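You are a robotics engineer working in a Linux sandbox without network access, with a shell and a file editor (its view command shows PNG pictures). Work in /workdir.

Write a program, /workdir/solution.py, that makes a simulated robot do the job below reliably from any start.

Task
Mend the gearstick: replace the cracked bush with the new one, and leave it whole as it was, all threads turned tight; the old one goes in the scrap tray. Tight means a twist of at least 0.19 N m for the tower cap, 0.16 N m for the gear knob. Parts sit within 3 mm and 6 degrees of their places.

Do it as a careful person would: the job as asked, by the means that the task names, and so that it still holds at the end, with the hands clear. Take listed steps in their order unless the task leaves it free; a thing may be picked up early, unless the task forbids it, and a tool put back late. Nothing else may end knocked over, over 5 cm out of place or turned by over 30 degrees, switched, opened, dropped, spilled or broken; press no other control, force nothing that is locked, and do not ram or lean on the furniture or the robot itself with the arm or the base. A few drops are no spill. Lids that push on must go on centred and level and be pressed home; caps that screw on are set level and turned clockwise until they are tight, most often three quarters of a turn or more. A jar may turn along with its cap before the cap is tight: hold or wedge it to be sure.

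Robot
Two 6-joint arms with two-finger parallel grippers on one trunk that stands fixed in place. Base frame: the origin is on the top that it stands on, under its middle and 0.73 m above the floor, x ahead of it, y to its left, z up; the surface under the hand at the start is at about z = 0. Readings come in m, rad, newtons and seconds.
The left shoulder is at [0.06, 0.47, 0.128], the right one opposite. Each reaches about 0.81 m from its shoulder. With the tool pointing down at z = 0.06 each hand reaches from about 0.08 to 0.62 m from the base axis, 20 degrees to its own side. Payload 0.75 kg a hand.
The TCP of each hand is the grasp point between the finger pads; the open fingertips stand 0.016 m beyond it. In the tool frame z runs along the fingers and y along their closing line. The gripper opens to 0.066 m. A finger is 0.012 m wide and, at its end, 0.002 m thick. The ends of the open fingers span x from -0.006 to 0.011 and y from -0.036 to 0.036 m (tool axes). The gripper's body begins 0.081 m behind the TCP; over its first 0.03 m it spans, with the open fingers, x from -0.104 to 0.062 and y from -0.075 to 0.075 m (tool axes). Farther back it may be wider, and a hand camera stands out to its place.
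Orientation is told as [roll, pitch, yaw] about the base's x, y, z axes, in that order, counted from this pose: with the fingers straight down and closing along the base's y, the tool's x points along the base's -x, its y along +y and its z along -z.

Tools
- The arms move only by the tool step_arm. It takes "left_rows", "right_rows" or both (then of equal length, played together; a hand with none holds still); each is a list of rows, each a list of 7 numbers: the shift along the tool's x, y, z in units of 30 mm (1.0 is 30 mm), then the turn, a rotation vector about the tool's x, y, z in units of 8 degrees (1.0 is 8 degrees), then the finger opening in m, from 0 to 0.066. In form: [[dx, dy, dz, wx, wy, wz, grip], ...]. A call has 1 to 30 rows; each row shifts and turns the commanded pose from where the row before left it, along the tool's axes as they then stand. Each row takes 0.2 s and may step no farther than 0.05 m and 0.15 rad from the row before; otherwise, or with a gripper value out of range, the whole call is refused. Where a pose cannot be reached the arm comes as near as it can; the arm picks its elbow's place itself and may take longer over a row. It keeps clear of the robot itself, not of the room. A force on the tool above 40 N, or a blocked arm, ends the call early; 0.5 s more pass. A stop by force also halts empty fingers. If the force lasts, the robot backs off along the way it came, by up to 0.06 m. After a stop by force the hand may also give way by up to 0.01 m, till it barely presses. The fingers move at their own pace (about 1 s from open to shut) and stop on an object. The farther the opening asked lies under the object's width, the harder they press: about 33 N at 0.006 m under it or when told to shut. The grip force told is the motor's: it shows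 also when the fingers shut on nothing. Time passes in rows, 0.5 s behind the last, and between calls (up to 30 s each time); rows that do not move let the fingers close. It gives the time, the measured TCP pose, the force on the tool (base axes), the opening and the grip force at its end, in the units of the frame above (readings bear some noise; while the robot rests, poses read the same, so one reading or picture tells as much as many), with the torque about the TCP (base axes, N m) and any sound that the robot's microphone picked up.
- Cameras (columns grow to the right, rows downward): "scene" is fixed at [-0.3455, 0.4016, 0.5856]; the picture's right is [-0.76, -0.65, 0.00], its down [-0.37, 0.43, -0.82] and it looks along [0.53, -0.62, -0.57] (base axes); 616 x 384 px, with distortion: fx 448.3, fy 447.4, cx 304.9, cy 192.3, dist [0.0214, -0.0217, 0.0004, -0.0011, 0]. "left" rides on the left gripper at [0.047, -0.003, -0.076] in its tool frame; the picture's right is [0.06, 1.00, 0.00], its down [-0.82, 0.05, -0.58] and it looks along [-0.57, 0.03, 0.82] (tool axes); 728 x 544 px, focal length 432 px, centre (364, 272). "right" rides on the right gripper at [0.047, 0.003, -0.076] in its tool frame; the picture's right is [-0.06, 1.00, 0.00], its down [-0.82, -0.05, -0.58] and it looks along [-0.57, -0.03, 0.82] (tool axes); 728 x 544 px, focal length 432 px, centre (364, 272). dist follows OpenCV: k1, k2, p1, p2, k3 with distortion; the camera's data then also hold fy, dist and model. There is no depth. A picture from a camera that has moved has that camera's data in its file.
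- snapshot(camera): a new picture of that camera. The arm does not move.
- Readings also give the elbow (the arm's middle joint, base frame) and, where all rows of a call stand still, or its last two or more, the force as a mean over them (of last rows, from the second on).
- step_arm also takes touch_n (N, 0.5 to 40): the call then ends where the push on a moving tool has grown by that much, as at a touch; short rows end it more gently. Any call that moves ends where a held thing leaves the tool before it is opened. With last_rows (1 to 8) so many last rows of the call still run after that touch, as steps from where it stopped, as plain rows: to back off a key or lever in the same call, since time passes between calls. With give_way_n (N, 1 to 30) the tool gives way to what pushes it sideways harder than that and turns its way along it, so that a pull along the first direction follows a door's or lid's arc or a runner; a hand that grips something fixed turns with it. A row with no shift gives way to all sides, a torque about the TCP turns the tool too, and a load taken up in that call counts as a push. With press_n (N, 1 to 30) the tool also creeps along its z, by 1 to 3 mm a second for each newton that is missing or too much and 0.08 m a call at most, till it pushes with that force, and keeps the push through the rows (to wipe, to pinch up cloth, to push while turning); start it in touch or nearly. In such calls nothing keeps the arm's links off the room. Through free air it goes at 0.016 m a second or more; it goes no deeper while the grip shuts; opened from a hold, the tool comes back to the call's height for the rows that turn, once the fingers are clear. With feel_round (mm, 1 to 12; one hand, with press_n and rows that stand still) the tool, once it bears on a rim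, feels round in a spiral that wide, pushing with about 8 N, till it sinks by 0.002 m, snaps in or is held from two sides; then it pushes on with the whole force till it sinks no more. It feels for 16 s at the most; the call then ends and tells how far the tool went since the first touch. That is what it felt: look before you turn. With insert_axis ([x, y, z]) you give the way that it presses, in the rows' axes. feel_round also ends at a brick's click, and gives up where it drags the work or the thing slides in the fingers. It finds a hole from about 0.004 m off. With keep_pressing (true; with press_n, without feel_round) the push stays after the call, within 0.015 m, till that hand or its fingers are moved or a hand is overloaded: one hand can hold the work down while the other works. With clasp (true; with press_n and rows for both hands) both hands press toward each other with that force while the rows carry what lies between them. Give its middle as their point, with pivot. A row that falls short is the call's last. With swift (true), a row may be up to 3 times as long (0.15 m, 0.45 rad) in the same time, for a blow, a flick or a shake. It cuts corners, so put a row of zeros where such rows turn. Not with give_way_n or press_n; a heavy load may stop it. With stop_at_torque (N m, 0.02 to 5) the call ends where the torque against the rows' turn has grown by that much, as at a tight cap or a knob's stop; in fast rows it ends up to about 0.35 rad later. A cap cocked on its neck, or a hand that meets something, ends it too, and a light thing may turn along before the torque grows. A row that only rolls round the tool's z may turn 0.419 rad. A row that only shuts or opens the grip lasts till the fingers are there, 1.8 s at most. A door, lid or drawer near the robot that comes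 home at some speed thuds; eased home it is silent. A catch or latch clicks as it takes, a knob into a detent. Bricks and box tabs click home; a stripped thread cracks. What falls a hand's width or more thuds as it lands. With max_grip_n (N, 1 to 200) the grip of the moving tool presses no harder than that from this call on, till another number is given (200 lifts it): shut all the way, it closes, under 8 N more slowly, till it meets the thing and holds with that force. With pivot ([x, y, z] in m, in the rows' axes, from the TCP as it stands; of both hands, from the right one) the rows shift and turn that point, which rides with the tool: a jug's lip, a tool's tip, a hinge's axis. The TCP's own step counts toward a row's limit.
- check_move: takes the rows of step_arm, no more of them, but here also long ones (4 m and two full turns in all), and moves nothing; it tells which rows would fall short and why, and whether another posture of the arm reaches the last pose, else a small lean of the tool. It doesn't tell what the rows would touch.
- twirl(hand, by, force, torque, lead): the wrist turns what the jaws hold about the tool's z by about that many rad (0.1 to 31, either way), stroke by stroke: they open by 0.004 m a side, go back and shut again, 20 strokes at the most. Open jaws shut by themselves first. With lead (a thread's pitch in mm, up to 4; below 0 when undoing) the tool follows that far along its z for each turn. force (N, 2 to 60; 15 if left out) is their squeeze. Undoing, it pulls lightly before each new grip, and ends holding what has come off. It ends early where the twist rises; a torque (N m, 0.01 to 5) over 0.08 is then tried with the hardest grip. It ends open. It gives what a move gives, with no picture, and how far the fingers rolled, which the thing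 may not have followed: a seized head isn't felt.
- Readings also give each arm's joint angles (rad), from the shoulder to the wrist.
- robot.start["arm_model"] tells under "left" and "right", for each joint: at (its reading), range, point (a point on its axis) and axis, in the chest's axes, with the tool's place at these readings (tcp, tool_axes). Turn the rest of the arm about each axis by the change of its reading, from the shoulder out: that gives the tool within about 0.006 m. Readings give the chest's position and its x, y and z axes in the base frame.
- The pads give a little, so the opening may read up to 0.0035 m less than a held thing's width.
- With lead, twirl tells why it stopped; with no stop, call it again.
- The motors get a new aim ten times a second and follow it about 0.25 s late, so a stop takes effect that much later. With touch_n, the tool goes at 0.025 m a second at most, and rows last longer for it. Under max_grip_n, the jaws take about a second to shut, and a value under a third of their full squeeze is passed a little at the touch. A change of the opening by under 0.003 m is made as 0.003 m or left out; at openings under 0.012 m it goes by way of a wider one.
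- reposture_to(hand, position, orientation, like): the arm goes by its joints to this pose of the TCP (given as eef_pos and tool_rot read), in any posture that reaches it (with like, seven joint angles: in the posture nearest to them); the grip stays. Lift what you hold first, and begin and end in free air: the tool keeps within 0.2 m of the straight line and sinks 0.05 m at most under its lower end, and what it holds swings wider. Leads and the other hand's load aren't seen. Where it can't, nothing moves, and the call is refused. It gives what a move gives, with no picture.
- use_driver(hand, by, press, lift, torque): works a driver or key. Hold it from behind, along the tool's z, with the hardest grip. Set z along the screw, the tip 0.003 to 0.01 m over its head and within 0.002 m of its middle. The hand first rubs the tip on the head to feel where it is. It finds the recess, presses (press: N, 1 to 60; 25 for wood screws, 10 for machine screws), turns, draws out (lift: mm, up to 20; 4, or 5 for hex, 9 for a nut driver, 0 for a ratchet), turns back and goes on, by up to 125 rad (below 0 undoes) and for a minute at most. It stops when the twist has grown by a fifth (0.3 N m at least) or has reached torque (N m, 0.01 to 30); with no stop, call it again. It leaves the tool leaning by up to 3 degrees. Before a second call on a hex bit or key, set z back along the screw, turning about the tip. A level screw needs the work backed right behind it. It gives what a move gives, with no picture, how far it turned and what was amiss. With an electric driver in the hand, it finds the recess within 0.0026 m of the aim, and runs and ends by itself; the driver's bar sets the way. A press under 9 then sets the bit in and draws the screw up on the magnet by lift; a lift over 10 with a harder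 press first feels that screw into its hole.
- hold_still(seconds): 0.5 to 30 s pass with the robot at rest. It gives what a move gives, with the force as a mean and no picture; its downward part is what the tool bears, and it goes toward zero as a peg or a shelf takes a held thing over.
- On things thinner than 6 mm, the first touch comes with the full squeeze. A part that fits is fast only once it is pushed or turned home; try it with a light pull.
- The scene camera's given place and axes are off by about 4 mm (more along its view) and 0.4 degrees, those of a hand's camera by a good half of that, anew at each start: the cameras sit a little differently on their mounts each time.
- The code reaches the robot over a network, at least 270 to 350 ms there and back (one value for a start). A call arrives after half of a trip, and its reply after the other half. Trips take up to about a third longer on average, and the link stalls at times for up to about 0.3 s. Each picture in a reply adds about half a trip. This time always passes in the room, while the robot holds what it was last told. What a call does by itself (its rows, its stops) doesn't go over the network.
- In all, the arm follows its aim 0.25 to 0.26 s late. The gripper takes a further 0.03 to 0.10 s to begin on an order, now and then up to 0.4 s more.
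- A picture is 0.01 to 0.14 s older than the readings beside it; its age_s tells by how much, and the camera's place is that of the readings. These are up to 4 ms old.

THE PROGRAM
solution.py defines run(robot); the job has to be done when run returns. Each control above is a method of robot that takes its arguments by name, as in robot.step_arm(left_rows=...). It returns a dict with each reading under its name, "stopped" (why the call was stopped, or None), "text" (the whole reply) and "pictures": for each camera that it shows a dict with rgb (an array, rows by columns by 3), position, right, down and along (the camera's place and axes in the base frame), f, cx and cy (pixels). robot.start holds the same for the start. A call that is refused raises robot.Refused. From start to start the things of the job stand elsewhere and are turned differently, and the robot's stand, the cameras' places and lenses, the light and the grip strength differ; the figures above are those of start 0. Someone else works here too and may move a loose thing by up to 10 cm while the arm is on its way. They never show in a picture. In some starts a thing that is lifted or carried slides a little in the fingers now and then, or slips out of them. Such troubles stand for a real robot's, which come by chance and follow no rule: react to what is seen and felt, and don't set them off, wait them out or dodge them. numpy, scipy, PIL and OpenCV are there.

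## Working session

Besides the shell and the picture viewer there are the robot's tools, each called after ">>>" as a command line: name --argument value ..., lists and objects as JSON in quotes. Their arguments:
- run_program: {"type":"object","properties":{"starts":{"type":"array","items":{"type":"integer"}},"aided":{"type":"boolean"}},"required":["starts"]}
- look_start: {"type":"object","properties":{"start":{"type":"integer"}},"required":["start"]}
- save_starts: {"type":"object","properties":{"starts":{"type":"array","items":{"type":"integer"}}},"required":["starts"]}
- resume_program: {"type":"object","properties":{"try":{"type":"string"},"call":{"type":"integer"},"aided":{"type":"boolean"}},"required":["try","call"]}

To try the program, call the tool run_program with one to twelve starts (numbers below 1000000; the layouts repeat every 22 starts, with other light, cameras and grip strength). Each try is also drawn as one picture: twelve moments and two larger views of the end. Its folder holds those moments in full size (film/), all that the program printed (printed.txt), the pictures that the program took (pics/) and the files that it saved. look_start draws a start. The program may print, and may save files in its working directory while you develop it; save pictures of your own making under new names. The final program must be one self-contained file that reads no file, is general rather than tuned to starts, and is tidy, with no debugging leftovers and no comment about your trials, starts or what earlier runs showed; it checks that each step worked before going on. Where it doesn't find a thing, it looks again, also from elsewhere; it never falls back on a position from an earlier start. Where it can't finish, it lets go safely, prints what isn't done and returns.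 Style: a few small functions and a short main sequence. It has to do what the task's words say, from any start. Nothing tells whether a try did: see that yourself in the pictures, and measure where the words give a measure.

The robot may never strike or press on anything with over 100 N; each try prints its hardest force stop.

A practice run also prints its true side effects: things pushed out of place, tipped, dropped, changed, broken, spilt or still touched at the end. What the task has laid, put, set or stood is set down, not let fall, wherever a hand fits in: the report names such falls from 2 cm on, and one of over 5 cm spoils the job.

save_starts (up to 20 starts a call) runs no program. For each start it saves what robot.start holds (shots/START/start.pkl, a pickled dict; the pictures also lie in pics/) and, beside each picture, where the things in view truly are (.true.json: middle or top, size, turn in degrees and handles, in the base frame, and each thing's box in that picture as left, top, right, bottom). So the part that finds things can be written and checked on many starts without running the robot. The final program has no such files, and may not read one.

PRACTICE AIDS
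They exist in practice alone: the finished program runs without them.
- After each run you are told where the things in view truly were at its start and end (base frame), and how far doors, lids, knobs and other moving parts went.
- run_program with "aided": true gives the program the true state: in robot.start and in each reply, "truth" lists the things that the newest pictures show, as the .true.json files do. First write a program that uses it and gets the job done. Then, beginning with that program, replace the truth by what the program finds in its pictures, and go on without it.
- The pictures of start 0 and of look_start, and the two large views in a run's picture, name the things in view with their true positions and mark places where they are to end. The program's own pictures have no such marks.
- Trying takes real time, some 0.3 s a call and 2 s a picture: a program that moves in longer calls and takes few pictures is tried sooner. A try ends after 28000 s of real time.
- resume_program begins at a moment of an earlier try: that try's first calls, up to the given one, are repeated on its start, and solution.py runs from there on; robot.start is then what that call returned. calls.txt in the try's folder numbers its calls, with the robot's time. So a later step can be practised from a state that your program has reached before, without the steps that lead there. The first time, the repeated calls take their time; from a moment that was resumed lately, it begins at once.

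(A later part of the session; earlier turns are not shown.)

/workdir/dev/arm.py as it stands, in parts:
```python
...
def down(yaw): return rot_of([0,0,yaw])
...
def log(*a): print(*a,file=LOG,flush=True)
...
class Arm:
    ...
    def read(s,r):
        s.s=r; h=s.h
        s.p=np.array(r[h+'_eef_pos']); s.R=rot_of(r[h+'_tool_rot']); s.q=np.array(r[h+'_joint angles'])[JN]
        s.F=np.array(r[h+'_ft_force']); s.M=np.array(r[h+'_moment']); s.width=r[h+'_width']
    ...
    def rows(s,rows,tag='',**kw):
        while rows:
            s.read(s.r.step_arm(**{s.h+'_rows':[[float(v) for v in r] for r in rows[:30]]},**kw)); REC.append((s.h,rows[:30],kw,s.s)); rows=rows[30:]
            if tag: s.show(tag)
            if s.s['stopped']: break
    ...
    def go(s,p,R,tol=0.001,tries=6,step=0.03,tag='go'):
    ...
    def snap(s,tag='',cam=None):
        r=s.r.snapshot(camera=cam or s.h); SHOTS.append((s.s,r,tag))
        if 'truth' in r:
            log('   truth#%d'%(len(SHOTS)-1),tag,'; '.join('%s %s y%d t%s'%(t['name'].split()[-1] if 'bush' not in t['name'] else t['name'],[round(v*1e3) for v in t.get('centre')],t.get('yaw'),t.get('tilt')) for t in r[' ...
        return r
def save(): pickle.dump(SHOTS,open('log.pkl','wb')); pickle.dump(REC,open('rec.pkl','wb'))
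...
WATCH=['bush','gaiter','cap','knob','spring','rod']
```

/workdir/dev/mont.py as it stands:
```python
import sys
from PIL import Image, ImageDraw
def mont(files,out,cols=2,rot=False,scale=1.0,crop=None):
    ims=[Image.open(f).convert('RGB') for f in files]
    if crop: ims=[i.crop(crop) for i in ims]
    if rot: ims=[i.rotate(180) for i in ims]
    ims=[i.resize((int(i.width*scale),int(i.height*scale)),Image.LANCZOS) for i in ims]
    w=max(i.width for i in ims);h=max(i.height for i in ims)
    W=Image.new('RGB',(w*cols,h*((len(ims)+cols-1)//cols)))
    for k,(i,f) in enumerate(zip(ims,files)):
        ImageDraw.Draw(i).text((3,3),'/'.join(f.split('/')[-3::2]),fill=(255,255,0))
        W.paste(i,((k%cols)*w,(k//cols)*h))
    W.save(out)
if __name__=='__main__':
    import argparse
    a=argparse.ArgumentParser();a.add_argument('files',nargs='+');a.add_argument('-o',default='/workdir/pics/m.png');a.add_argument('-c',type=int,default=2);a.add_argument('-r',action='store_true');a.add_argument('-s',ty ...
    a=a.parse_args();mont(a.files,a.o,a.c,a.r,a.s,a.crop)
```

```bash
cd /workdir && dev/L | tr '\n' ' ' | sed -E 's/(roll|jaws|go)/\n\1/g' | sed -E 's/ r \[.* M / M /; s/truth#[0-9]*//; s/ t [0-9.]*//; s/gearstick \[129,-13,31\]//' | cut -c1-200
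```

```text
jaws p [129.2 -13.4 143.4] M [0.08,-0.02,-0.13] w 51.7 0.1 q7 2.39     y-91 t0; rod [129,-13,93] y-88 t0; knob [129,-13,169] y-108 t0 
go n=5 e=[0.8 -0.9 1.3] p [129.2 -14.1 172.7] M [0.1,0.01,0.06] w 51.7 0.1 q7 2.39  
jaws p [128.5 -15.4 172.9] M [0.15,0.05,0.12] w 35.1 32.9 q7 2.39  
roll 0.05 p [128.6 -15.4 172.9] M [0.28,-0.01,0.13] w 35.1 32.5 q7 2.35     y-91 t0; rod [129,-13,93] y-91 t0; knob [129,-13,169] y-111 t0 
roll 0.05 p [128.6 -15.0 172.8] M [0.16,-0.02,0.43] w 35.0 32.7 q7 2.30     y-91 t0; rod [129,-13,93] y-93 t0; knob [129,-13,169] y-113 t0 
roll 0.05 p [128.8 -14.9 172.8] M [0.15,-0.01,0.43] w 35.0 33.4 q7 2.25     y-91 t0; rod [129,-13,93] y-93 t0; knob [129,-13,170] y-116 t0 
roll 0.05 p [128.8 -14.7 172.8] M [0.22,0.33,0.45] w 35.0 33.2 q7 2.21     y-91 t0; rod [129,-13,93] y-93 t0; knob [129,-13,170] y-118 t0 
roll 0.05 p [128.7 -14.5 172.8] M [-0.01,-0.04,0.84] w 34.8 33.2 q7 2.17     y-91 t0; rod [129,-13,93] y-94 t0; knob [130,-12,170] y-119 t0 
roll 0.05 p [129.5 -14.1 172.9] M [0.01,0.1,0.83] w 34.6 32.8 q7 2.12     y-91 t0; rod [130,-13,93] y-94 t1; knob [130,-12,170] y-119 t1 
roll 0.05 p [130.2 -14.2 173.0] M [-0.08,-0.15,0.81] w 34.5 33.5 q7 2.07     y-91 t0; rod [130,-13,94] y-94 t1; knob [130,-13,170] y-119 t1 
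roll 0.05 p [130.1 -14.1 173.0] M [-0.12,-0.13,0.95] w 34.3 32.9 q7 2.02     y-91 t0; rod [130,-13,94] y-95 t1; knob [130,-13,170] y-120 t1 
roll 0.05 p [130.5 -13.9 173.0] M [0.02,0.11,1.14] w 34.3 32.9 q7 1.98     y-92 t0; rod [130,-13,94] y-96 t1; knob [131,-13,170] y-121 t1 
roll 0.05 p [131.0 -14.1 172.7] M [0.34,0.11,1.09] w 34.3 33.0 q7 1.93    gearstick [130,-13,31] y-93 t0; rod [130,-13,94] y-97 t1; knob [131,-13,170] y-122 t1 
roll 0.05 p [131.2 -13.5 172.8] M [-0.27,-0.01,1.12] w 34.3 33.1 q7 1.87    gearstick [130,-12,31] y-95 t0; rod [131,-12,94] y-99 t1; knob [131,-12,170] y-125 t1 
roll 0.05 p [131.7 -13.3 172.9] M [0.2,0.14,1.14] w 34.3 33.3 q7 1.83    gearstick [131,-12,31] y-97 t0; rod [131,-12,94] y-102 t1; knob [132,-12,170] y-127 t1 
roll 0.05 p [132.0 -13.6 172.7] M [0.27,0.04,1.19] w 34.5 33.3 q7 1.78    gearstick [131,-12,31] y-99 t0; rod [131,-12,94] y-103 t1; knob [132,-12,170] y-128 t1 
roll 0.05 p [132.0 -13.1 172.8] M [-0.15,-0.11,1.13] w 34.5 32.9 q7 1.73    gearstick [131,-11,31] y-101 t0; rod [132,-12,94] y-105 t0; knob [132,-12,171] y-130 t0 
roll 0.05 p [132.3 -13.0 172.7] M [0.38,-0.04,1.16] w 34.5 33.0 q7 1.68    gearstick [131,-11,31] y-102 t0; rod [132,-12,94] y-106 t1; knob [133,-12,171] y-131 t1 
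roll 0.05 p [132.2 -13.5 172.5] M [-0.35,0.01,1.01] w 34.5 33.3 q7 1.62    gearstick [132,-11,31] y-102 t0; rod [132,-12,94] y-106 t1; knob [133,-12,171] y-131 t1 
roll 0.05 p [132.0 -13.1 172.6] M [-0.06,0.08,1.07] w 34.5 32.8 q7 1.58    gearstick [132,-11,31] y-104 t0; rod [132,-11,95] y-108 t1; knob [133,-12,171] y-133 t1 
roll 0.05 p [132.0 -12.5 172.7] M [-0.24,-0.13,1.01] w 34.5 33.1 q7 1.52    gearstick [132,-11,31] y-105 t0; rod [133,-11,95] y-109 t0; knob [133,-11,171] y-134 t0 
roll 0.05 p [132.4 -12.9 172.7] M [0.24,0.05,0.93] w 34.3 33.1 q7 1.48    gearstick [132,-11,31] y-106 t0; rod [133,-11,95] y-110 t1; knob [133,-12,171] y-135 t1 
roll 0.05 p [132.1 -12.9 172.7] M [-0.03,-0.12,0.89] w 34.1 33.6 q7 1.42    gearstick [132,-11,31] y-106 t0; rod [133,-11,95] y-110 t1; knob [133,-12,171] y-135 t1 
roll 0.05 p [132.3 -13.4 172.8] M [0.28,0.06,0.81] w 33.9 33.2 q7 1.36    gearstick [132,-11,31] y-106 t0; rod [133,-12,95] y-110 t1; knob [133,-13,171] y-135 t1 
roll 0.05 p [132.5 -13.1 172.8] M [-0.3,0.08,0.91] w 33.7 33.0 q7 1.32    gearstick [132,-11,31] y-106 t0; rod [133,-12,95] y-110 t1; knob [133,-12,171] y-135 t1 
jaws p [132.5 -13.1 173.1] M [0.07,-0.05,0.15] w 51.6 0.3 q7 1.29    gearstick [132,-11,31] y-106 t0; rod [132,-11,93] y-107 t0; knob [132,-11,169] y-132 t0 
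jaws p [132.5 -13.3 173.5] M [0.12,0.03,0.03] w 35.2 32.9 q7 1.29  
roll -0.05 p [132.5 -13.3 173.6] M [0.11,0.05,-0.11] w 35.2 32.6 q7 1.33    gearstick [132,-11,31] y-106 t0; rod [132,-12,93] y-105 t1; knob [132,-13,170] y-130 t1 
roll -0.05 p [132.4 -13.4 173.8] M [0.21,0.07,-0.42] w 35.2 33.5 q7 1.37    gearstick [132,-11,31] y-106 t0; rod [132,-12,93] y-103 t1; knob [132,-13,170] y-127 t1 
roll -0.05 p [132.3 -13.5 173.8] M [-0.22,-0.19,-0.43] w 35.2 32.8 q7 1.42    gearstick [132,-11,31] y-106 t0; rod [132,-12,94] y-103 t1; knob [132,-13,170] y-125 t1 
roll -0.05 p [132.2 -13.6 173.9] M [-0.07,-0.18,-0.42] w 35.2 33.3 q7 1.47    gearstick [132,-11,31] y-106 t0; rod [132,-12,94] y-103 t1; knob [132,-13,170] y-122 t1 
roll -0.05 p [132.1 -13.7 173.9] M [0.09,-0.09,-0.41] w 35.2 32.9 q7 1.52    gearstick [132,-11,31] y-106 t0; rod [132,-12,94] y-103 t1; knob [132,-13,170] y-119 t1 
roll -0.05 p [132.0 -13.7 173.9] M [-0.15,-0.12,-0.38] w 35.1 32.7 q7 1.57    gearstick [132,-11,31] y-106 t0; rod [132,-12,94] y-103 t1; knob [132,-13,170] y-116 t1 
roll -0.05 p [132.0 -13.5 174.0] M [-0.52,0.05,-0.3] w 35.1 33.0 q7 1.62    gearstick [132,-11,31] y-106 t0; rod [132,-12,94] y-103 t1; knob [131,-13,170] y-113 t1 
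roll -0.05 p [132.1 -13.7 174.3] M [0.26,0.13,-0.32] w 35.0 33.2 q7 1.68    gearstick [132,-11,31] y-106 t0; rod [132,-12,94] y-104 t1; knob [132,-13,170] y-110 t1 
roll -0.05 p [132.1 -13.7 174.3] M [-0.17,-0.11,-0.24] w 35.0 32.9 q7 1.73    gearstick [132,-11,31] y-106 t0; rod [132,-12,94] y-104 t1; knob [132,-13,170] y-107 t1 
roll -0.05 p [132.1 -13.8 174.4] M [-0.08,-0.07,-0.22] w 35.0 32.7 q7 1.77    gearstick [132,-11,31] y-106 t0; rod [132,-12,94] y-104 t1; knob [132,-13,170] y-105 t1 
roll -0.05 p [132.3 -14.1 174.7] M [-0.5,-0.06,-0.19] w 35.0 33.1 q7 1.82    gearstick [132,-11,31] y-106 t0; rod [132,-12,96] y-104 t1; knob [132,-13,172] y-102 t1 
roll -0.05 p [132.6 -14.0 176.4] M [0.02,-0.14,-0.16] w 35.0 33.1 q7 1.87    gearstick [132,-11,31] y-106 t0; rod [132,-12,96] y-104 t1; knob [132,-13,172] y-99 t1 
roll -0.05 p [132.7 -14.1 176.4] M [-0.08,-0.13,-0.17] w 35.0 33.0 q7 1.93    gearstick [132,-11,31] y-106 t0; rod [132,-12,96] y-104 t1; knob [132,-13,172] y-96 t1 
roll -0.05 p [132.8 -14.3 176.3] M [0.11,-0.13,-0.16] w 35.0 33.2 q7 1.98    gearstick [132,-11,31] y-106 t0; rod [132,-12,96] y-104 t1; knob [132,-13,172] y-93 t1 727 1008.4 s snapshot 
```

```bash
cd /workdir && cat > dev/lay.py <<'E'
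import json,glob,numpy as np,cv2
S=420
W=np.full((4*450,6*290,3),255,np.uint8)
for k in range(22):
    T={}
    for f in glob.glob(f'shots/{k}/pics/*.true.json'):
        d=json.load(open(f)); d=d if isinstance(d,list) else d.get('things',d)
        for t in d:
            T[t['name']+str(t.get('centre',''))]=t
    im=np.full((450,290,3),245,np.uint8)
    P=lambda x,y:(int((x+0.08)*S),int((0.52-y)*S))
    for x in np.arange(0,0.61,0.1): cv2.line(im,P(x,-.6),P(x,.6),(220,220,220))
    for y in np.arange(-.5,0.61,0.1): cv2.line(im,P(-.1,y),P(.7,y),(220,220,220))
    cv2.circle(im,P(0,0),int(.055*S),(0,0,0)); cv2.circle(im,P(.06,.47),int(.09*S),(0,0,0)); cv2.circle(im,P(.06,-.47),int(.09*S),(0,0,0))
    cv2.circle(im,P(.06,.47),int(.535*S),(150,200,150))
    for t in T.values():
        if 'centre' not in t or 'size' not in t: continue
        n=t['name']
        col={'gearstick':(200,80,0),'new bush':(0,140,0),'scrap tray':(0,0,220),'spare parts board':(0,140,200),'gearstick leaflet':(150,0,150)}.get(n,(100,100,100))
        if n in('gear knob','tower cap','lever gaiter','gear lever rod'): continue
        a=np.radians(t['yaw']); R=np.array([[np.cos(a),-np.sin(a)],[np.sin(a),np.cos(a)]])
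        c=np.array([[-1,-1],[1,-1],[1,1],[-1,1]])*np.array(t['size'][:2])/2@R.T+t['centre'][:2]
        cv2.polylines(im,[np.array([P(*p) for p in c])],True,col,2 if n=='new bush' else 1)
        if n=='new bush': cv2.putText(im,'t%d z%d'%(t['tilt'],t['centre'][2]*1000),(40,15),0,0.5,(0,100,0))
        if n=='gearstick leaflet' and k<2: print(t)
    cv2.putText(im,str(k),(5,15),0,0.6,(0,0,0))
    W[(k//6)*450:(k//6+1)*450,(k%6)*290:(k%6+1)*290]=im
cv2.imwrite('pics/lay.png',W)
E
python3 dev/lay.py; python3 dev/mont.py -c 4 -s 0.7 $(for k in 0 1 2 3 4 5 6 7 9 10 11 12; do echo shots/$k/pics/*scene.png; done) -o pics/m1.png
```

```text
{'name': 'gearstick leaflet', 'centre': [0.549, -0.11, 0.133], 'size': [0.42, 0.193, 0.265], 'yaw': -78.0, 'tilt': 0, 'foot_top_z': [0.0, 0.265], 'box': [0, 252, 496, 544]}
{'name': 'gearstick leaflet', 'centre': [0.519, 0.127, 0.133], 'size': [0.42, 0.193, 0.265], 'yaw': -75.0, 'tilt': 0, 'foot_top_z': [0.0, 0.265], 'box': [8, 193, 700, 544]}
```

View /workdir/pics/lay.png

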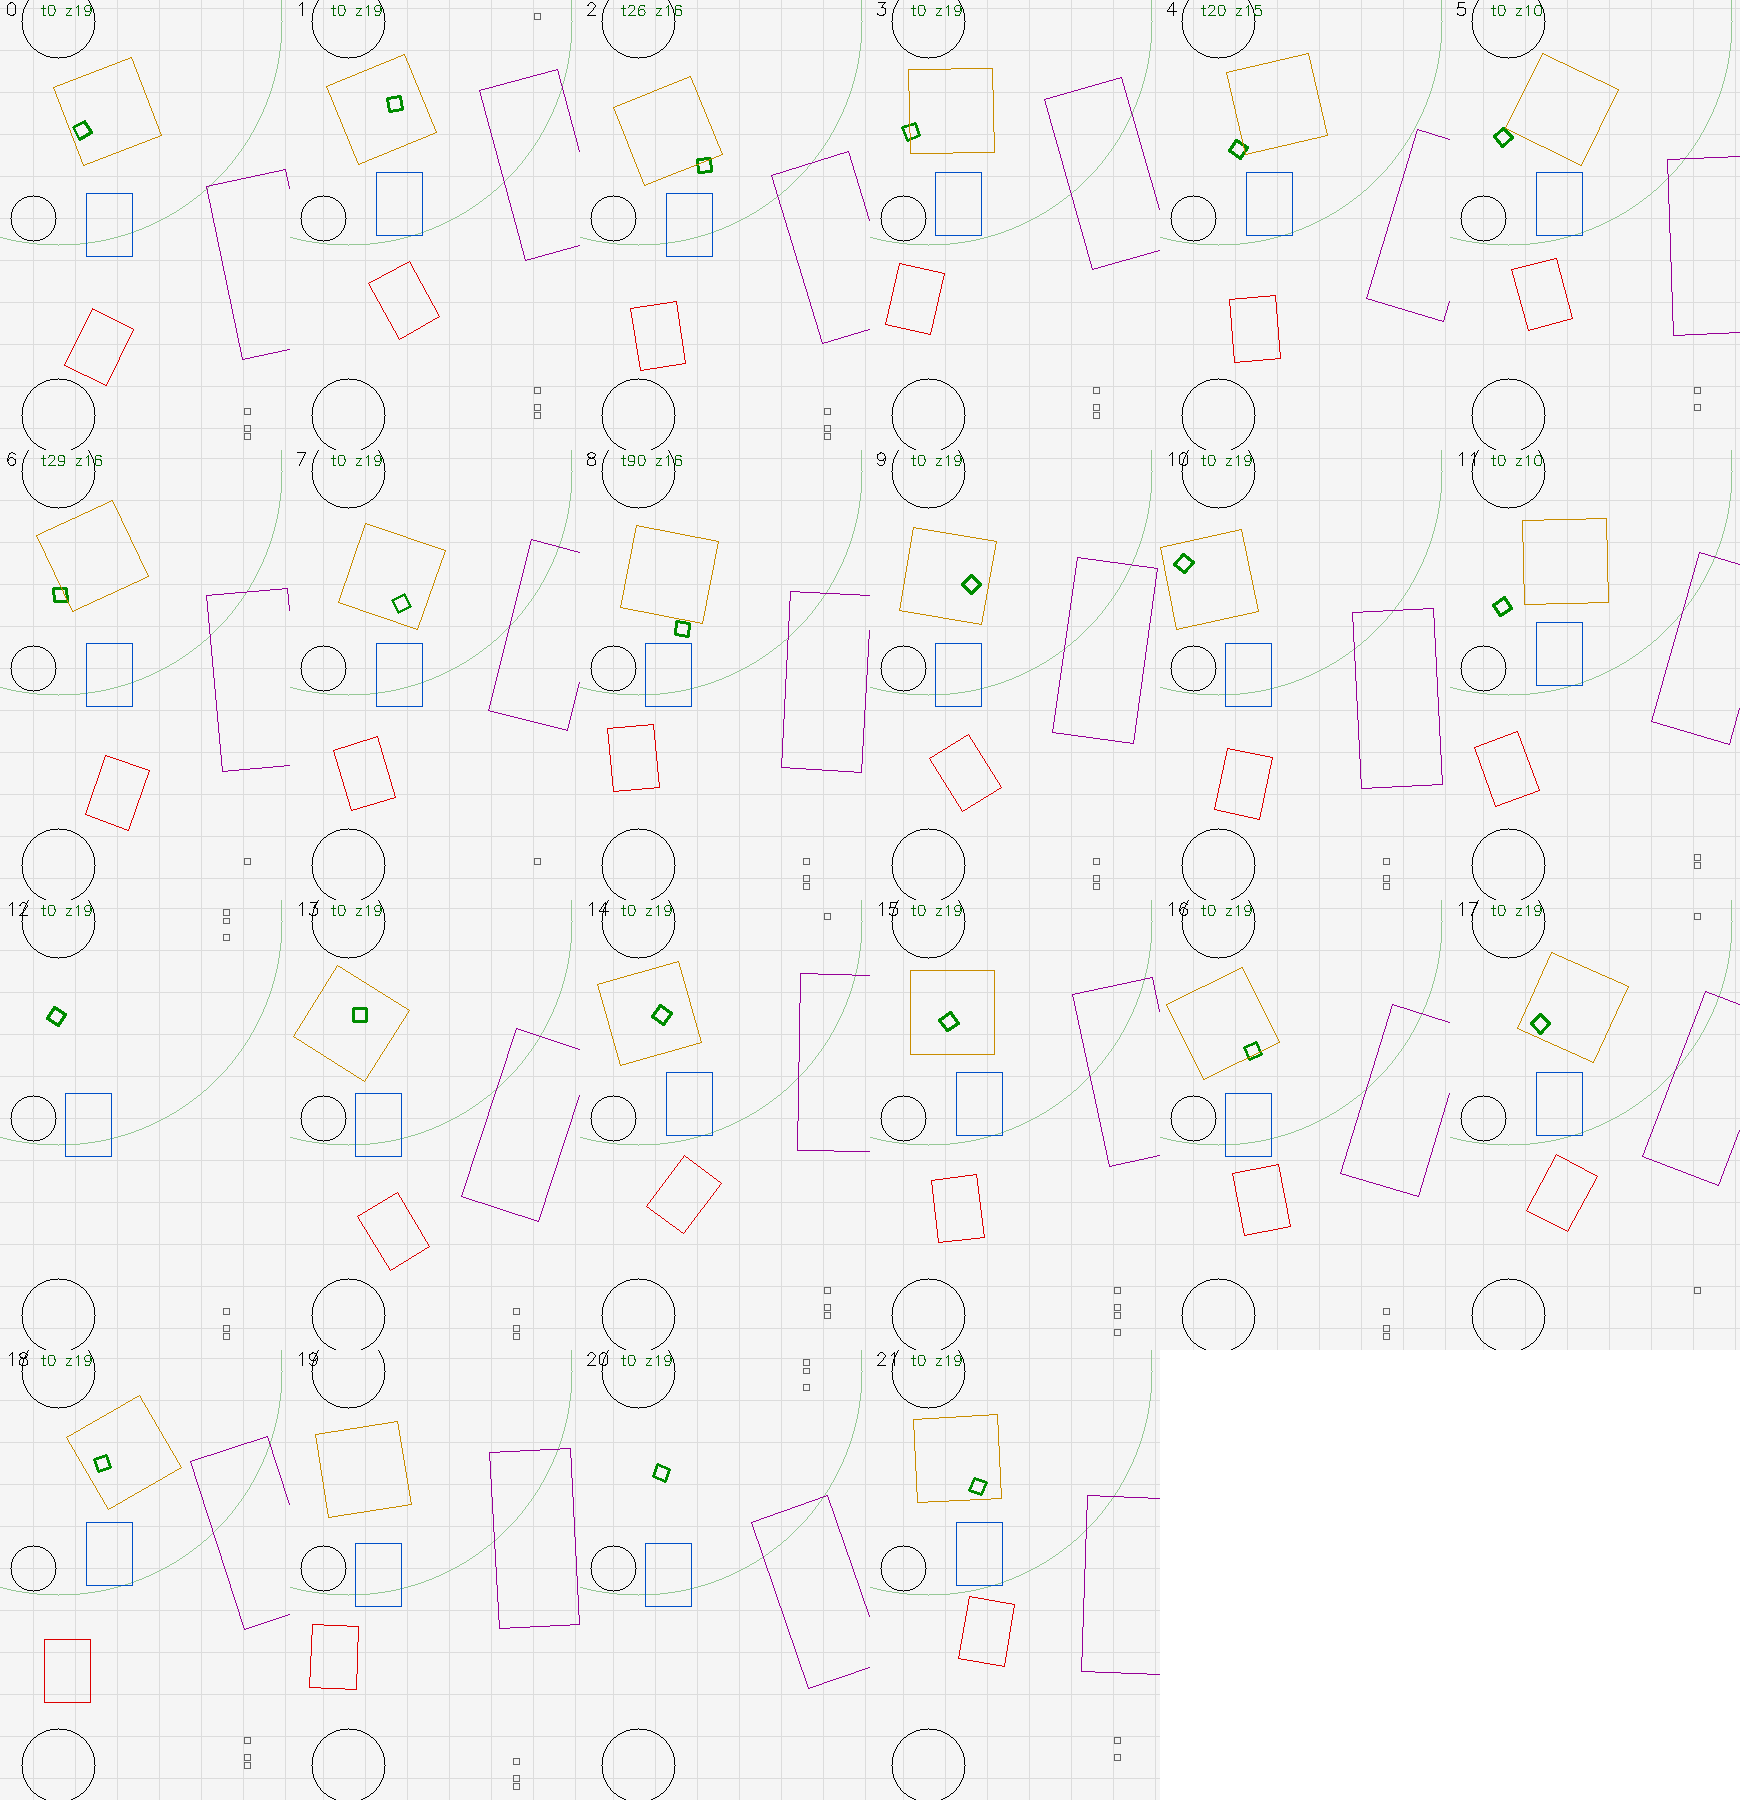

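View /workdir/pics/m1.png

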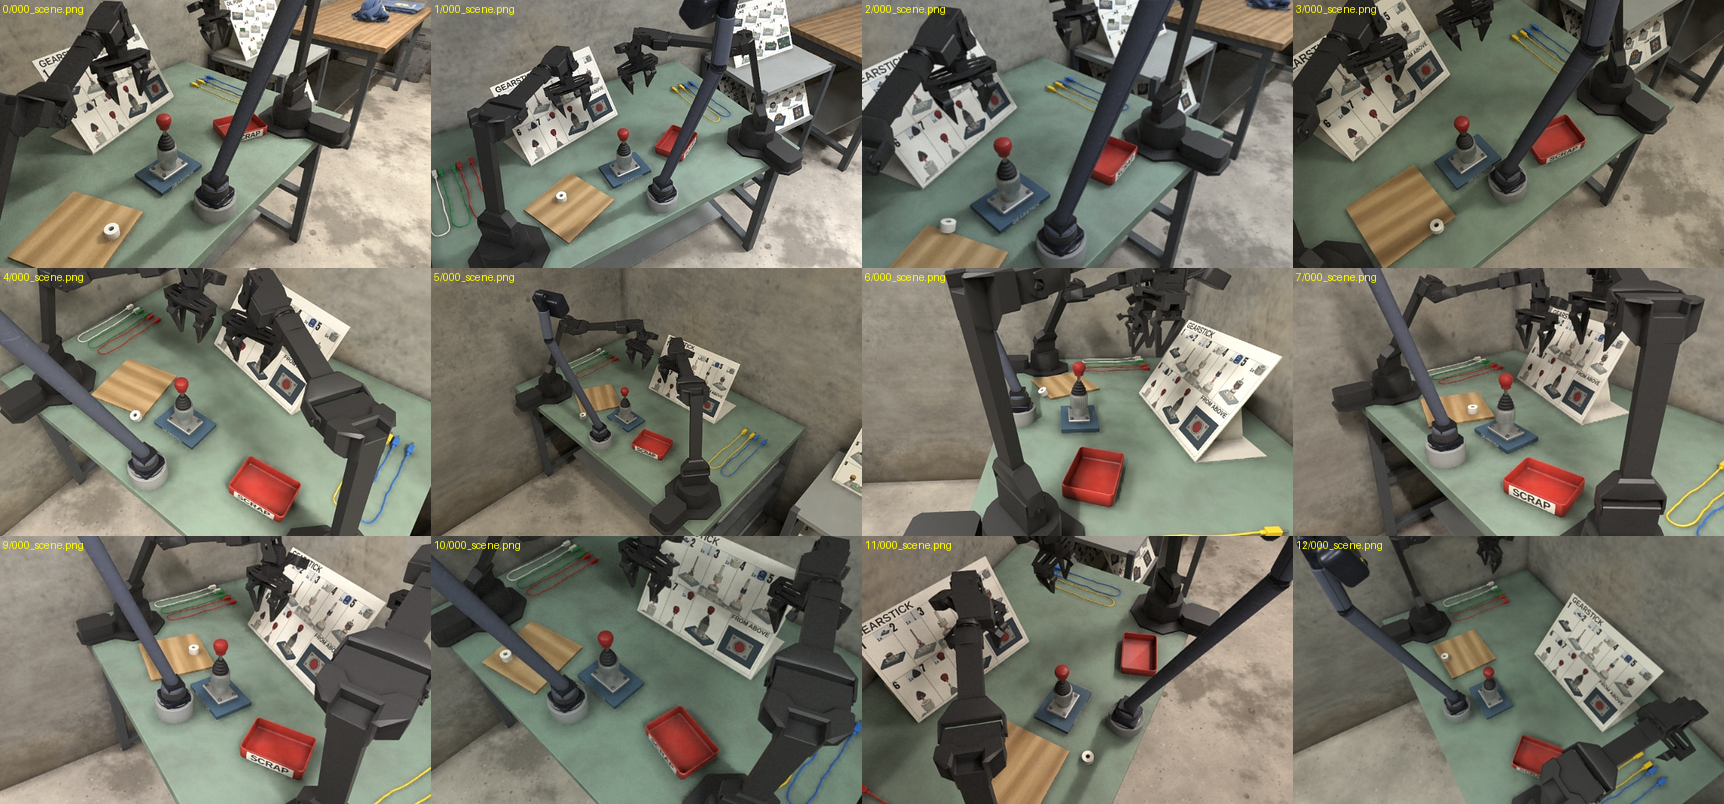

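```bash
cd /workdir && python3 - <<'E'
import pickle,numpy as np,cv2
L=pickle.load(open('runs/005_start8/log.pkl','rb'))
print(len(L))
M=np.max([r['pictures']['left']['rgb'] for s,r in L[:6]],0)
L2=pickle.load(open('runs/016_start8/log.pkl','rb'))
a=L2[8][1]['pictures']['left']['rgb']
g=lambda x:(255*(x/255.)**0.5).astype(np.uint8)
out=np.hstack([g(L[1][1]['pictures']['left']['rgb']),g(a)])
top=cv2.resize(out[120:300,140:320],None,fx=4,fy=4,interpolation=cv2.INTER_CUBIC)
top2=cv2.resize(out[120:300,440:620],None,fx=4,fy=4,interpolation=cv2.INTER_CUBIC)
W=np.zeros((544+720,1456,3),np.uint8); W[:544]=out; W[544:,:720]=top; W[544:,728:1448]=top2
cv2.imwrite('pics/m1.png',W[...,::-1])
print({k:v for k,v in L[1][1]['pictures']['left'].items() if k!='rgb'})
E
```

```text
21
{'position': array([0.1235, 0.1378, 0.2975]), 'right': array([0.9976, 0.0683, 0.0091]), 'down': array([ 0.0509, -0.819 ,  0.5717]), 'along': array([ 0.0465, -0.5698, -0.8204]), 'f': 432.3, 'cx': 364.0, 'cy': 272.0, 'age_s': 0.026}
```

View /workdir/pics/m1.png

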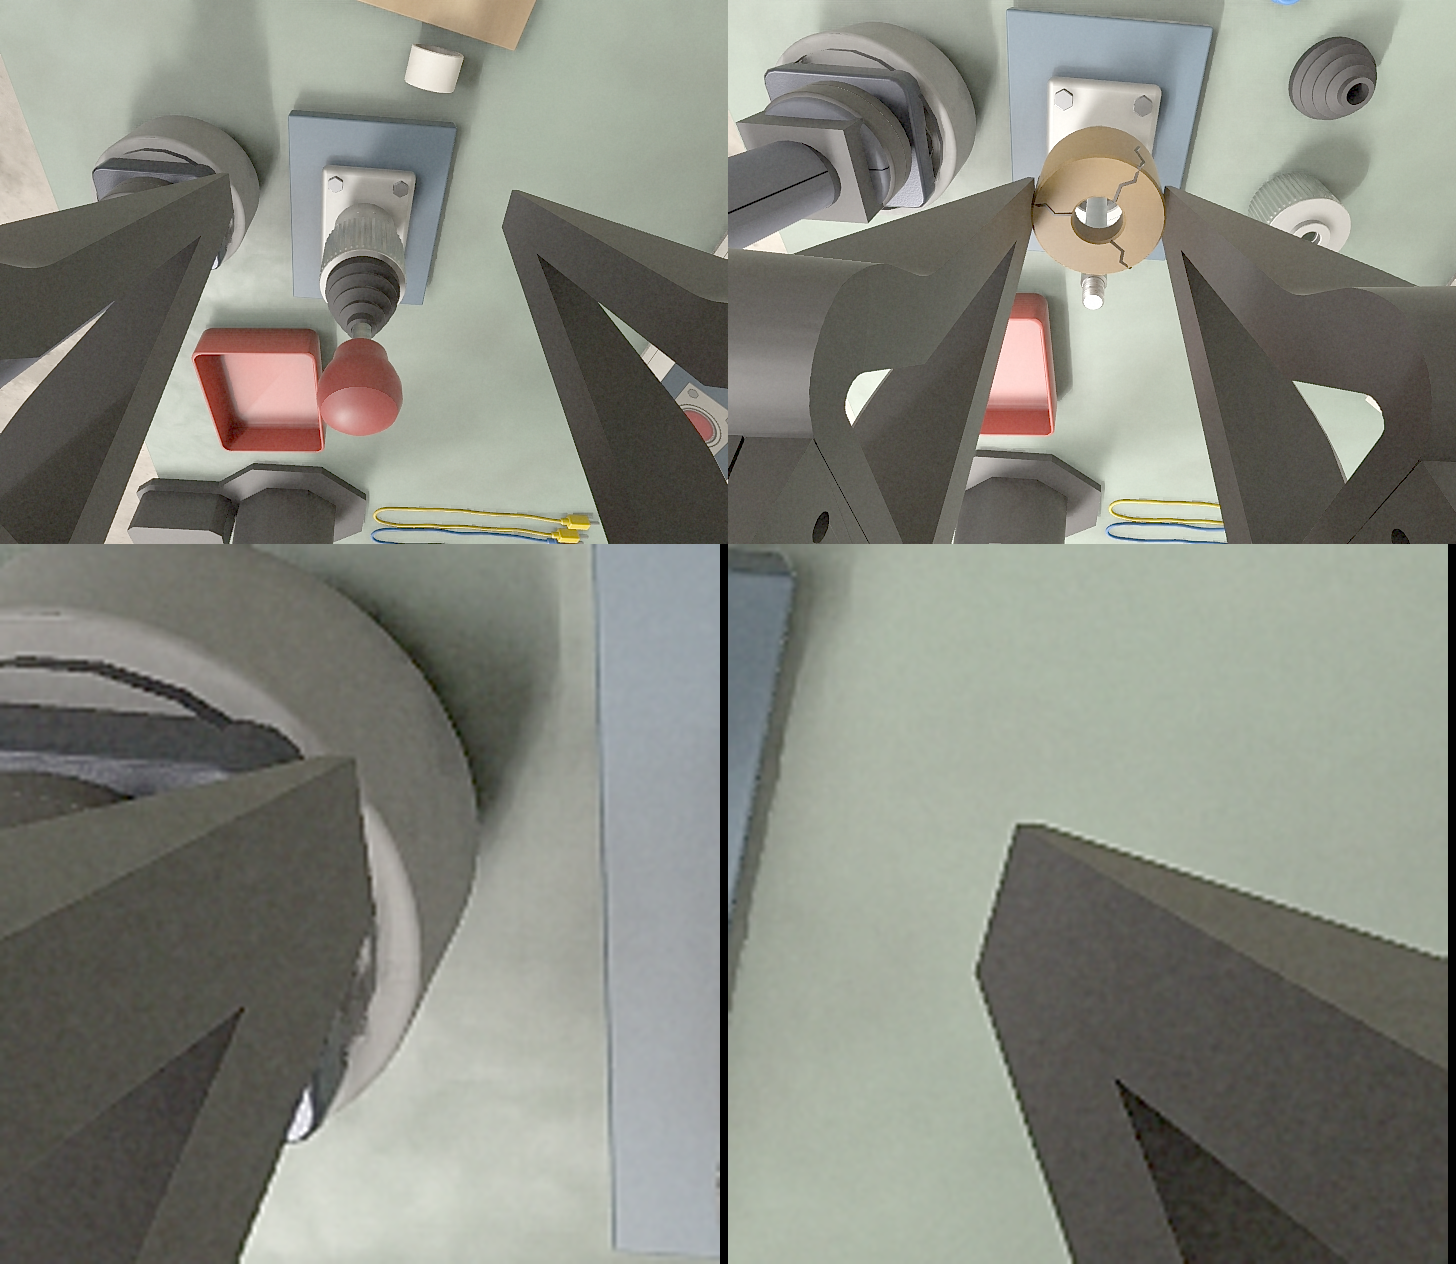

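```bash
cd /workdir && cat > dev/ex3.py <<'E'
def run(robot):
    WATCH[:]=[]
    g=[np.array(t['centre'])*[1,1,0] for t in robot.start['truth'] if t['name']=='gearstick'][0]
    A={h:Arm(robot,h) for h in('left','right')}
    for h,sg in(('left',1),('right',-1)):
        a=A[h]; a.go([0.26,sg*0.36,0.24],down(-sg*0.8),tries=1)
    for h,sg in(('left',1),('right',-1)):
        a=A[h]; a.read(robot.hold_still(seconds=0.5))
        for yaw,off,z,w in[(90,0.2,0.27,66),(90,0.12,0.21,66),(90,0.09,0.21,40),(90,0.05,0.21,20),(90,0.02,0.22,66),(40,0.06,0.22,66),(135,0.06,0.22,66),(90,0.1,0.22,66),(90,0.1,0.12,66),(90,0.1,0.2,66)]:
            Y=down(-sg*np.radians(yaw)); a.grip=w/1000
            a.go(g+Y[:,0]*off+[0,0,z],Y,tries=1)
            a.rows([[0]*6+[a.grip]]); a.snap(h)
        a.go([0.26,sg*0.36,0.24],down(-sg*0.8),tries=1)
    save()
E
cat dev/arm.py dev/ex3.py > solution.py
```

```text
(no output)
```

>>> run_program --starts '[1,2,3,5,7,10]' --aided true

```text
start 1: the program crashed; ended at 0 s after 1 calls; force stops 0; side effects: none; picture: runs/024_start1/film.png
truly, at the start (base frame, m): gearstick middle [0.18, 0.035, 0.031], turned -90.0 degrees; new bush middle [0.17, 0.272, 0.019], turned 97.0 degrees; lever gaiter middle [0.18, 0.035, 0.113], turned -90.0 degrees; tower cap middle [0.18, 0.035, 0.077], turned -90.0 degrees; gear knob middle [0.18, 0.035, 0.169], turned -90.0 degrees; gearstick leaflet middle [0.519, 0.127, 0.133], turned -75.0 degrees; scrap tray middle [0.192, -0.195, 0.018], turned -61.0 degrees; spare parts board middle [0.138, 0.259, 0.005], turned -68.0 degrees; yellow test lead middle [0.353, -0.43, 0.003]; yellow plug middle [0.509, -0.41, 0.007], turned 90.0 degrees; red test lead middle [0.353, 0.5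, 0.003]; yellow plug middle [0.509, -0.45, 0.007], turned 90.0 degrees; blue test lead middle [0.353, -0.49, 0.003]; red plug middle [0.509, 0.48, 0.007], turned 90.0 degrees; blue plug middle [0.509, -0.47, 0.007], turned 90.0 degrees
truly, at the end (base frame, m): gearstick middle [0.18, 0.035, 0.031], turned -90.0 degrees; new bush middle [0.17, 0.272, 0.019], turned 97.0 degrees; lever gaiter middle [0.18, 0.035, 0.113], turned -90.0 degrees; tower cap middle [0.18, 0.035, 0.077], turned -90.0 degrees; gear knob middle [0.18, 0.035, 0.169], turned -90.0 degrees; gearstick leaflet middle [0.519, 0.127, 0.133], turned -75.0 degrees; scrap tray middle [0.192, -0.195, 0.018], turned -61.0 degrees; spare parts board middle [0.138, 0.259, 0.005], turned -68.0 degrees; yellow test lead middle [0.353, -0.43, 0.003]; yellow plug middle [0.509, -0.41, 0.007], turned 90.0 degrees; red test lead middle [0.353, 0.5, 0.003]; yellow plug middle [0.509, -0.45, 0.007], turned 90.0 degrees; blue test lead middle [0.353, -0.49, 0.003]; red plug middle [0.509, 0.48, 0.007], turned 90.0 degrees; blue plug middle [0.509, -0.47, 0.007], turned 90.0 degrees
Traceback (most recent call last):
  File "solution.py", line 81, in run
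    a=A[h]; a.go([0.26,sg*0.36,0.24],down(-sg*0.8),tries=1)
            ~~~~^^^^^^^^^^^^^^^^^^^^^^^^^^^^^^^^^^^^^^^^^^^
  File "solution.py", line 56, in go
    s.shift(cmd[:3],cmd[3:],step,still=1)
    ~~~~~~~^^^^^^^^^^^^^^^^^^^^^^^^^^^^^^
  File "solution.py", line 45, in shift
    s.rows(rows+[[0]*6+[s.grip]]*still,tag,**kw)
    ~~~~~~^^^^^^^^^^^^^^^^^^^^^^^^^^^^^^^^^^^^^^
  File "solution.py", line 37, in rows
    s.read(s.r.step_arm(**{s.h+'_rows':[[float(v) for v in r] for r in rows[:30]]},**kw)); REC.append((s.h,rows[:30],kw,s.s)); rows=rows[30:]
           ~~~~~~~~~~~~^^^^^^^^^^^^^^^^^^^^^^^^^^^^^^^^^^^^^^^^^^^^^^^^^^^^^^^^^^^^^^^^^
Refused: 0.0661 is not a number from 0 to 0.066

start 2: the program ran to its end; ended at 86 s after 66 calls; force stops 0; side effects: none; picture: runs/024_start2/film.png
truly, at the start (base frame, m): gearstick middle [0.18, -0.015, 0.031], turned -90.0 degrees; gear lever rod middle [0.18, -0.015, 0.093], turned -90.0 degrees; new bush middle [0.217, 0.126, 0.016], turned 93.0 degrees; lever gaiter middle [0.18, -0.015, 0.113], turned -90.0 degrees; tower cap middle [0.18, -0.015, 0.077], turned -90.0 degrees; gear knob middle [0.18, -0.015, 0.169], turned -90.0 degrees; scrap tray top [0.106, -0.28, 0.004], turned 99.0 degrees; yellow test lead middle [0.353, -0.48, 0.003]; blue test lead middle [0.353, -0.54, 0.003]; yellow plug middle [0.509, -0.46, 0.007], turned 90.0 degrees; yellow plug middle [0.509, -0.5, 0.007], turned 90.0 degrees; blue plug middle [0.509, -0.52, 0.007], turned 90.0 degrees; blue plug middle [0.509, -0.56, 0.007], turned 90.0 degrees; gearstick leaflet middle [0.529, -0.07, 0.133], turned -73.0 degrees; spare parts board middle [0.129, 0.208, 0.005], turned -68.0 degrees; scrap tray middle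 [0.106, -0.28, 0.018], turned -81.0 degrees
truly, at the end (base frame, m): gearstick middle [0.18, -0.015, 0.031], turned -90.0 degrees; gear lever rod middle [0.18, -0.015, 0.093], turned -90.0 degrees; new bush middle [0.217, 0.126, 0.016], turned 93.0 degrees; lever gaiter middle [0.18, -0.015, 0.113], turned -90.0 degrees; tower cap middle [0.18, -0.015, 0.077], turned -90.0 degrees; gear knob middle [0.18, -0.015, 0.169], turned -90.0 degrees; scrap tray top [0.106, -0.28, 0.004], turned 99.0 degrees; yellow test lead middle [0.353, -0.48, 0.003]; scrap tray middle [0.106, -0.28, 0.018], turned -81.0 degrees; spare parts board middle [0.129, 0.208, 0.005], turned -68.0 degrees; blue test lead middle [0.353, -0.54, 0.003]; yellow plug middle [0.509, -0.46, 0.007], turned 90.0 degrees; yellow plug middle [0.509, -0.5, 0.007], turned 90.0 degrees; blue plug middle [0.509, -0.52, 0.007], turned 90.0 degrees; blue plug middle [0.509, -0.56, 0.007], turned 90.0 degrees; gearstick leaflet middle [0.529, -0.07, 0.133], turned -73.0 degrees

start 3: the program crashed; ended at 0 s after 1 calls; force stops 0; side effects: none; picture: runs/024_start3/film.png
truly, at the start (base frame, m): gearstick middle [0.13, 0.035, 0.031], turned -90.0 degrees; new bush middle [0.018, 0.206, 0.019], turned -70.0 degrees; lever gaiter middle [0.13, 0.035, 0.113], turned -90.0 degrees; tower cap middle [0.13, 0.035, 0.077], turned -90.0 degrees; gear knob middle [0.13, 0.035, 0.169], turned -90.0 degrees; scrap tray top [0.028, -0.192, 0.004], turned 77.0 degrees; gearstick leaflet middle [0.485, 0.107, 0.133], turned -74.0 degrees; spare parts board middle [0.114, 0.256, 0.005], turned -89.0 degrees; scrap tray middle [0.028, -0.192, 0.018], turned -103.0 degrees; yellow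 test lead middle [0.303, -0.43, 0.003]; yellow plug middle [0.459, -0.41, 0.007], turned 90.0 degrees; yellow plug middle [0.459, -0.45, 0.007], turned 90.0 degrees; blue test lead middle [0.303, -0.49, 0.003]; blue plug middle [0.459, -0.47, 0.007], turned 90.0 degrees
truly, at the end (base frame, m): gearstick middle [0.13, 0.035, 0.031], turned -90.0 degrees; new bush middle [0.018, 0.206, 0.019], turned -70.0 degrees; lever gaiter middle [0.13, 0.035, 0.113], turned -90.0 degrees; tower cap middle [0.13, 0.035, 0.077], turned -90.0 degrees; gear knob middle [0.13, 0.035, 0.169], turned -90.0 degrees; scrap tray top [0.028, -0.192, 0.004], turned 77.0 degrees; gearstick leaflet middle [0.485, 0.107, 0.133], turned -74.0 degrees; spare parts board middle [0.114, 0.256, 0.005], turned -89.0 degrees; scrap tray middle [0.028, -0.192, 0.018], turned -103.0 degrees; yellow test lead middle [0.303, -0.43, 0.003]; yellow plug middle [0.459, -0.41, 0.007], turned 90.0 degrees; yellow plug middle [0.459, -0.45, 0.007], turned 90.0 degrees; blue test lead middle [0.303, -0.49, 0.003]; blue plug middle [0.459, -0.47, 0.007], turned 90.0 degrees
Traceback (most recent call last):
  File "solution.py", line 81, in run
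    a=A[h]; a.go([0.26,sg*0.36,0.24],down(-sg*0.8),tries=1)
            ~~~~^^^^^^^^^^^^^^^^^^^^^^^^^^^^^^^^^^^^^^^^^^^
  File "solution.py", line 56, in go
    s.shift(cmd[:3],cmd[3:],step,still=1)
    ~~~~~~~^^^^^^^^^^^^^^^^^^^^^^^^^^^^^^
  File "solution.py", line 45, in shift
    s.rows(rows+[[0]*6+[s.grip]]*still,tag,**kw)
    ~~~~~~^^^^^^^^^^^^^^^^^^^^^^^^^^^^^^^^^^^^^^
  File "solution.py", line 37, in rows
    s.read(s.r.step_arm(**{s.h+'_rows':[[float(v) for v in r] for r in rows[:30]]},**kw)); REC.append((s.h,rows[:30],kw,s.s)); rows=rows[30:]
           ~~~~~~~~~~~~^^^^^^^^^^^^^^^^^^^^^^^^^^^^^^^^^^^^^^^^^^^^^^^^^^^^^^^^^^^^^^^^^
Refused: 0.0661 is not a number from 0 to 0.066

start 5: the program ran to its end; ended at 88 s after 66 calls; force stops 0; side effects: none; picture: runs/024_start5/film.png
truly, at the start (base frame, m): gearstick middle [0.18, 0.035, 0.031], turned -90.0 degrees; new bush middle [0.047, 0.193, 0.01], turned -48.0 degrees; lever gaiter middle [0.18, 0.035, 0.113], turned -90.0 degrees; tower cap middle [0.18, 0.035, 0.077], turned -90.0 degrees; gear knob middle [0.18, 0.035, 0.169], turned -90.0 degrees; scrap tray top [0.14, -0.181, 0.004], turned 105.0 degrees; gearstick leaflet middle [0.542, -0.066, 0.133], turned -88.0 degrees; scrap tray middle [0.14, -0.181, 0.018], turned -75.0 degrees; spare parts board middle [0.187, 0.26, 0.005], turned -116.0 degrees; yellow test lead middle [0.353, -0.43, 0.003]; yellow plug middle [0.509, -0.41, 0.007], turned 90.0 degrees; blue test lead middle [0.353, -0.49, 0.003]; yellow plug middle [0.509, -0.45, 0.007], turned 90.0 degrees; red test lead middle [0.353, 0.5, 0.003]
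truly, at the end (base frame, m): gearstick middle [0.18, 0.035, 0.031], turned -90.0 degrees; gear lever rod middle [0.18, 0.035, 0.093], turned -90.0 degrees; new bush middle [0.047, 0.193, 0.01], turned -48.0 degrees; lever gaiter middle [0.18, 0.035, 0.113], turned -90.0 degrees; tower cap middle [0.18, 0.035, 0.077], turned -90.0 degrees; gear knob middle [0.18, 0.035, 0.169], turned -90.0 degrees; scrap tray top [0.14, -0.181, 0.004], turned 105.0 degrees; spare parts board middle [0.187, 0.26, 0.005], turned -116.0 degrees; yellow test lead middle [0.353, -0.43, 0.003]; blue test lead middle [0.353, -0.49, 0.003]; red test lead middle [0.353, 0.5, 0.003]; scrap tray middle [0.14, -0.181, 0.018], turned -75.0 degrees; green test lead middle [0.353, 0.56, 0.003]; yellow plug middle [0.509, -0.41, 0.007], turned 90.0 degrees; yellow plug middle [0.509, -0.45, 0.007], turned 90.0 degrees; blue plug middle [0.509, -0.47, 0.007], turned 90.0 degrees

start 7: the program ran to its end; ended at 89 s after 66 calls; force stops 0; side effects: none; picture: runs/024_start7/film.png
truly, at the start (base frame, m): gearstick middle [0.18, -0.015, 0.031], turned -90.0 degrees; gear lever rod middle [0.18, -0.015, 0.093], turned -90.0 degrees; new bush middle [0.185, 0.155, 0.019], turned 116.0 degrees; lever gaiter middle [0.18, -0.015, 0.113], turned -90.0 degrees; tower cap middle [0.18, -0.015, 0.077], turned -90.0 degrees; gear knob middle [0.18, -0.015, 0.169], turned -90.0 degrees; scrap tray top [0.097, -0.251, 0.004], turned 107.0 degrees; gearstick leaflet middle [0.538, 0.079, 0.133], turned -104.0 degrees; spare parts board middle [0.162, 0.219, 0.005], turned -109.0 degrees; scrap tray middle [0.097, -0.251, 0.018], turned -73.0 degrees; yellow test lead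 middle [0.353, -0.48, 0.003]; yellow plug middle [0.509, -0.46, 0.007], turned 90.0 degrees
truly, at the end (base frame, m): gearstick middle [0.18, -0.015, 0.031], turned -90.0 degrees; gear lever rod middle [0.18, -0.015, 0.093], turned -90.0 degrees; new bush middle [0.185, 0.155, 0.019], turned 116.0 degrees; lever gaiter middle [0.18, -0.015, 0.113], turned -90.0 degrees; tower cap middle [0.18, -0.015, 0.077], turned -90.0 degrees; gear knob middle [0.18, -0.015, 0.169], turned -90.0 degrees; scrap tray top [0.097, -0.251, 0.004], turned 107.0 degrees; red test lead middle [0.353, 0.45, 0.003]; yellow test lead middle [0.353, -0.48, 0.003]; spare parts board middle [0.162, 0.219, 0.005], turned -109.0 degrees; green test lead middle [0.353, 0.51, 0.003]; scrap tray middle [0.097, -0.251, 0.018], turned -73.0 degrees; blue test lead middle [0.353, -0.54, 0.003]; white test lead middle [0.353, 0.57, 0.003]; red plug middle [0.509, 0.43, 0.007], turned 90.0 degrees; yellow plug middle [0.509, -0.46, 0.007], turned 90.0 degrees

start 10: the program ran to its end; ended at 91 s after 66 calls; force stops 0; side effects: none; picture: runs/024_start10/film.png
truly, at the start (base frame, m): gearstick middle [0.13, -0.015, 0.031], turned -90.0 degrees; gear lever rod middle [0.13, -0.015, 0.093], turned -90.0 degrees; new bush middle [-0.023, 0.25, 0.019], turned 139.0 degrees; lever gaiter middle [0.13, -0.015, 0.113], turned -90.0 degrees; tower cap middle [0.13, -0.015, 0.077], turned -90.0 degrees; gear knob middle [0.13, -0.015, 0.169], turned -90.0 degrees; scrap tray top [0.119, -0.275, 0.004], turned 78.0 degrees; gearstick leaflet middle [0.486, -0.072, 0.133], turned -87.0 degrees; yellow plug middle [0.459, -0.46, 0.007], turned 90.0 degrees; yellow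 test lead middle [0.303, -0.48, 0.003]; yellow plug middle [0.459, -0.5, 0.007], turned 90.0 degrees; blue plug middle [0.459, -0.52, 0.007], turned 90.0 degrees; blue test lead middle [0.303, -0.54, 0.003]; blue plug middle [0.459, -0.56, 0.007], turned 90.0 degrees; scrap tray middle [0.119, -0.275, 0.018], turned -102.0 degrees; spare parts board middle [0.037, 0.212, 0.005], turned -78.0 degrees
truly, at the end (base frame, m): gearstick middle [0.13, -0.015, 0.031], turned -90.0 degrees; gear lever rod middle [0.13, -0.015, 0.093], turned -90.0 degrees; new bush middle [-0.023, 0.25, 0.019], turned 139.0 degrees; lever gaiter middle [0.13, -0.015, 0.113], turned -90.0 degrees; tower cap middle [0.13, -0.015, 0.077], turned -90.0 degrees; gear knob middle [0.13, -0.015, 0.169], turned -90.0 degrees; scrap tray top [0.119, -0.275, 0.004], turned 78.0 degrees; red test lead middle [0.303, 0.45, 0.003]; yellow test lead middle [0.303, -0.48, 0.003]; scrap tray middle [0.119, -0.275, 0.018], turned -102.0 degrees; green test lead middle [0.303, 0.51, 0.003]; blue test lead middle [0.303, -0.54, 0.003]; red plug middle [0.459, 0.43, 0.007], turned 90.0 degrees; yellow plug middle [0.459, -0.46, 0.007], turned 90.0 degrees; white test lead middle [0.303, 0.57, 0.003]; red plug middle [0.459, 0.47, 0.007], turned 90.0 degrees
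```

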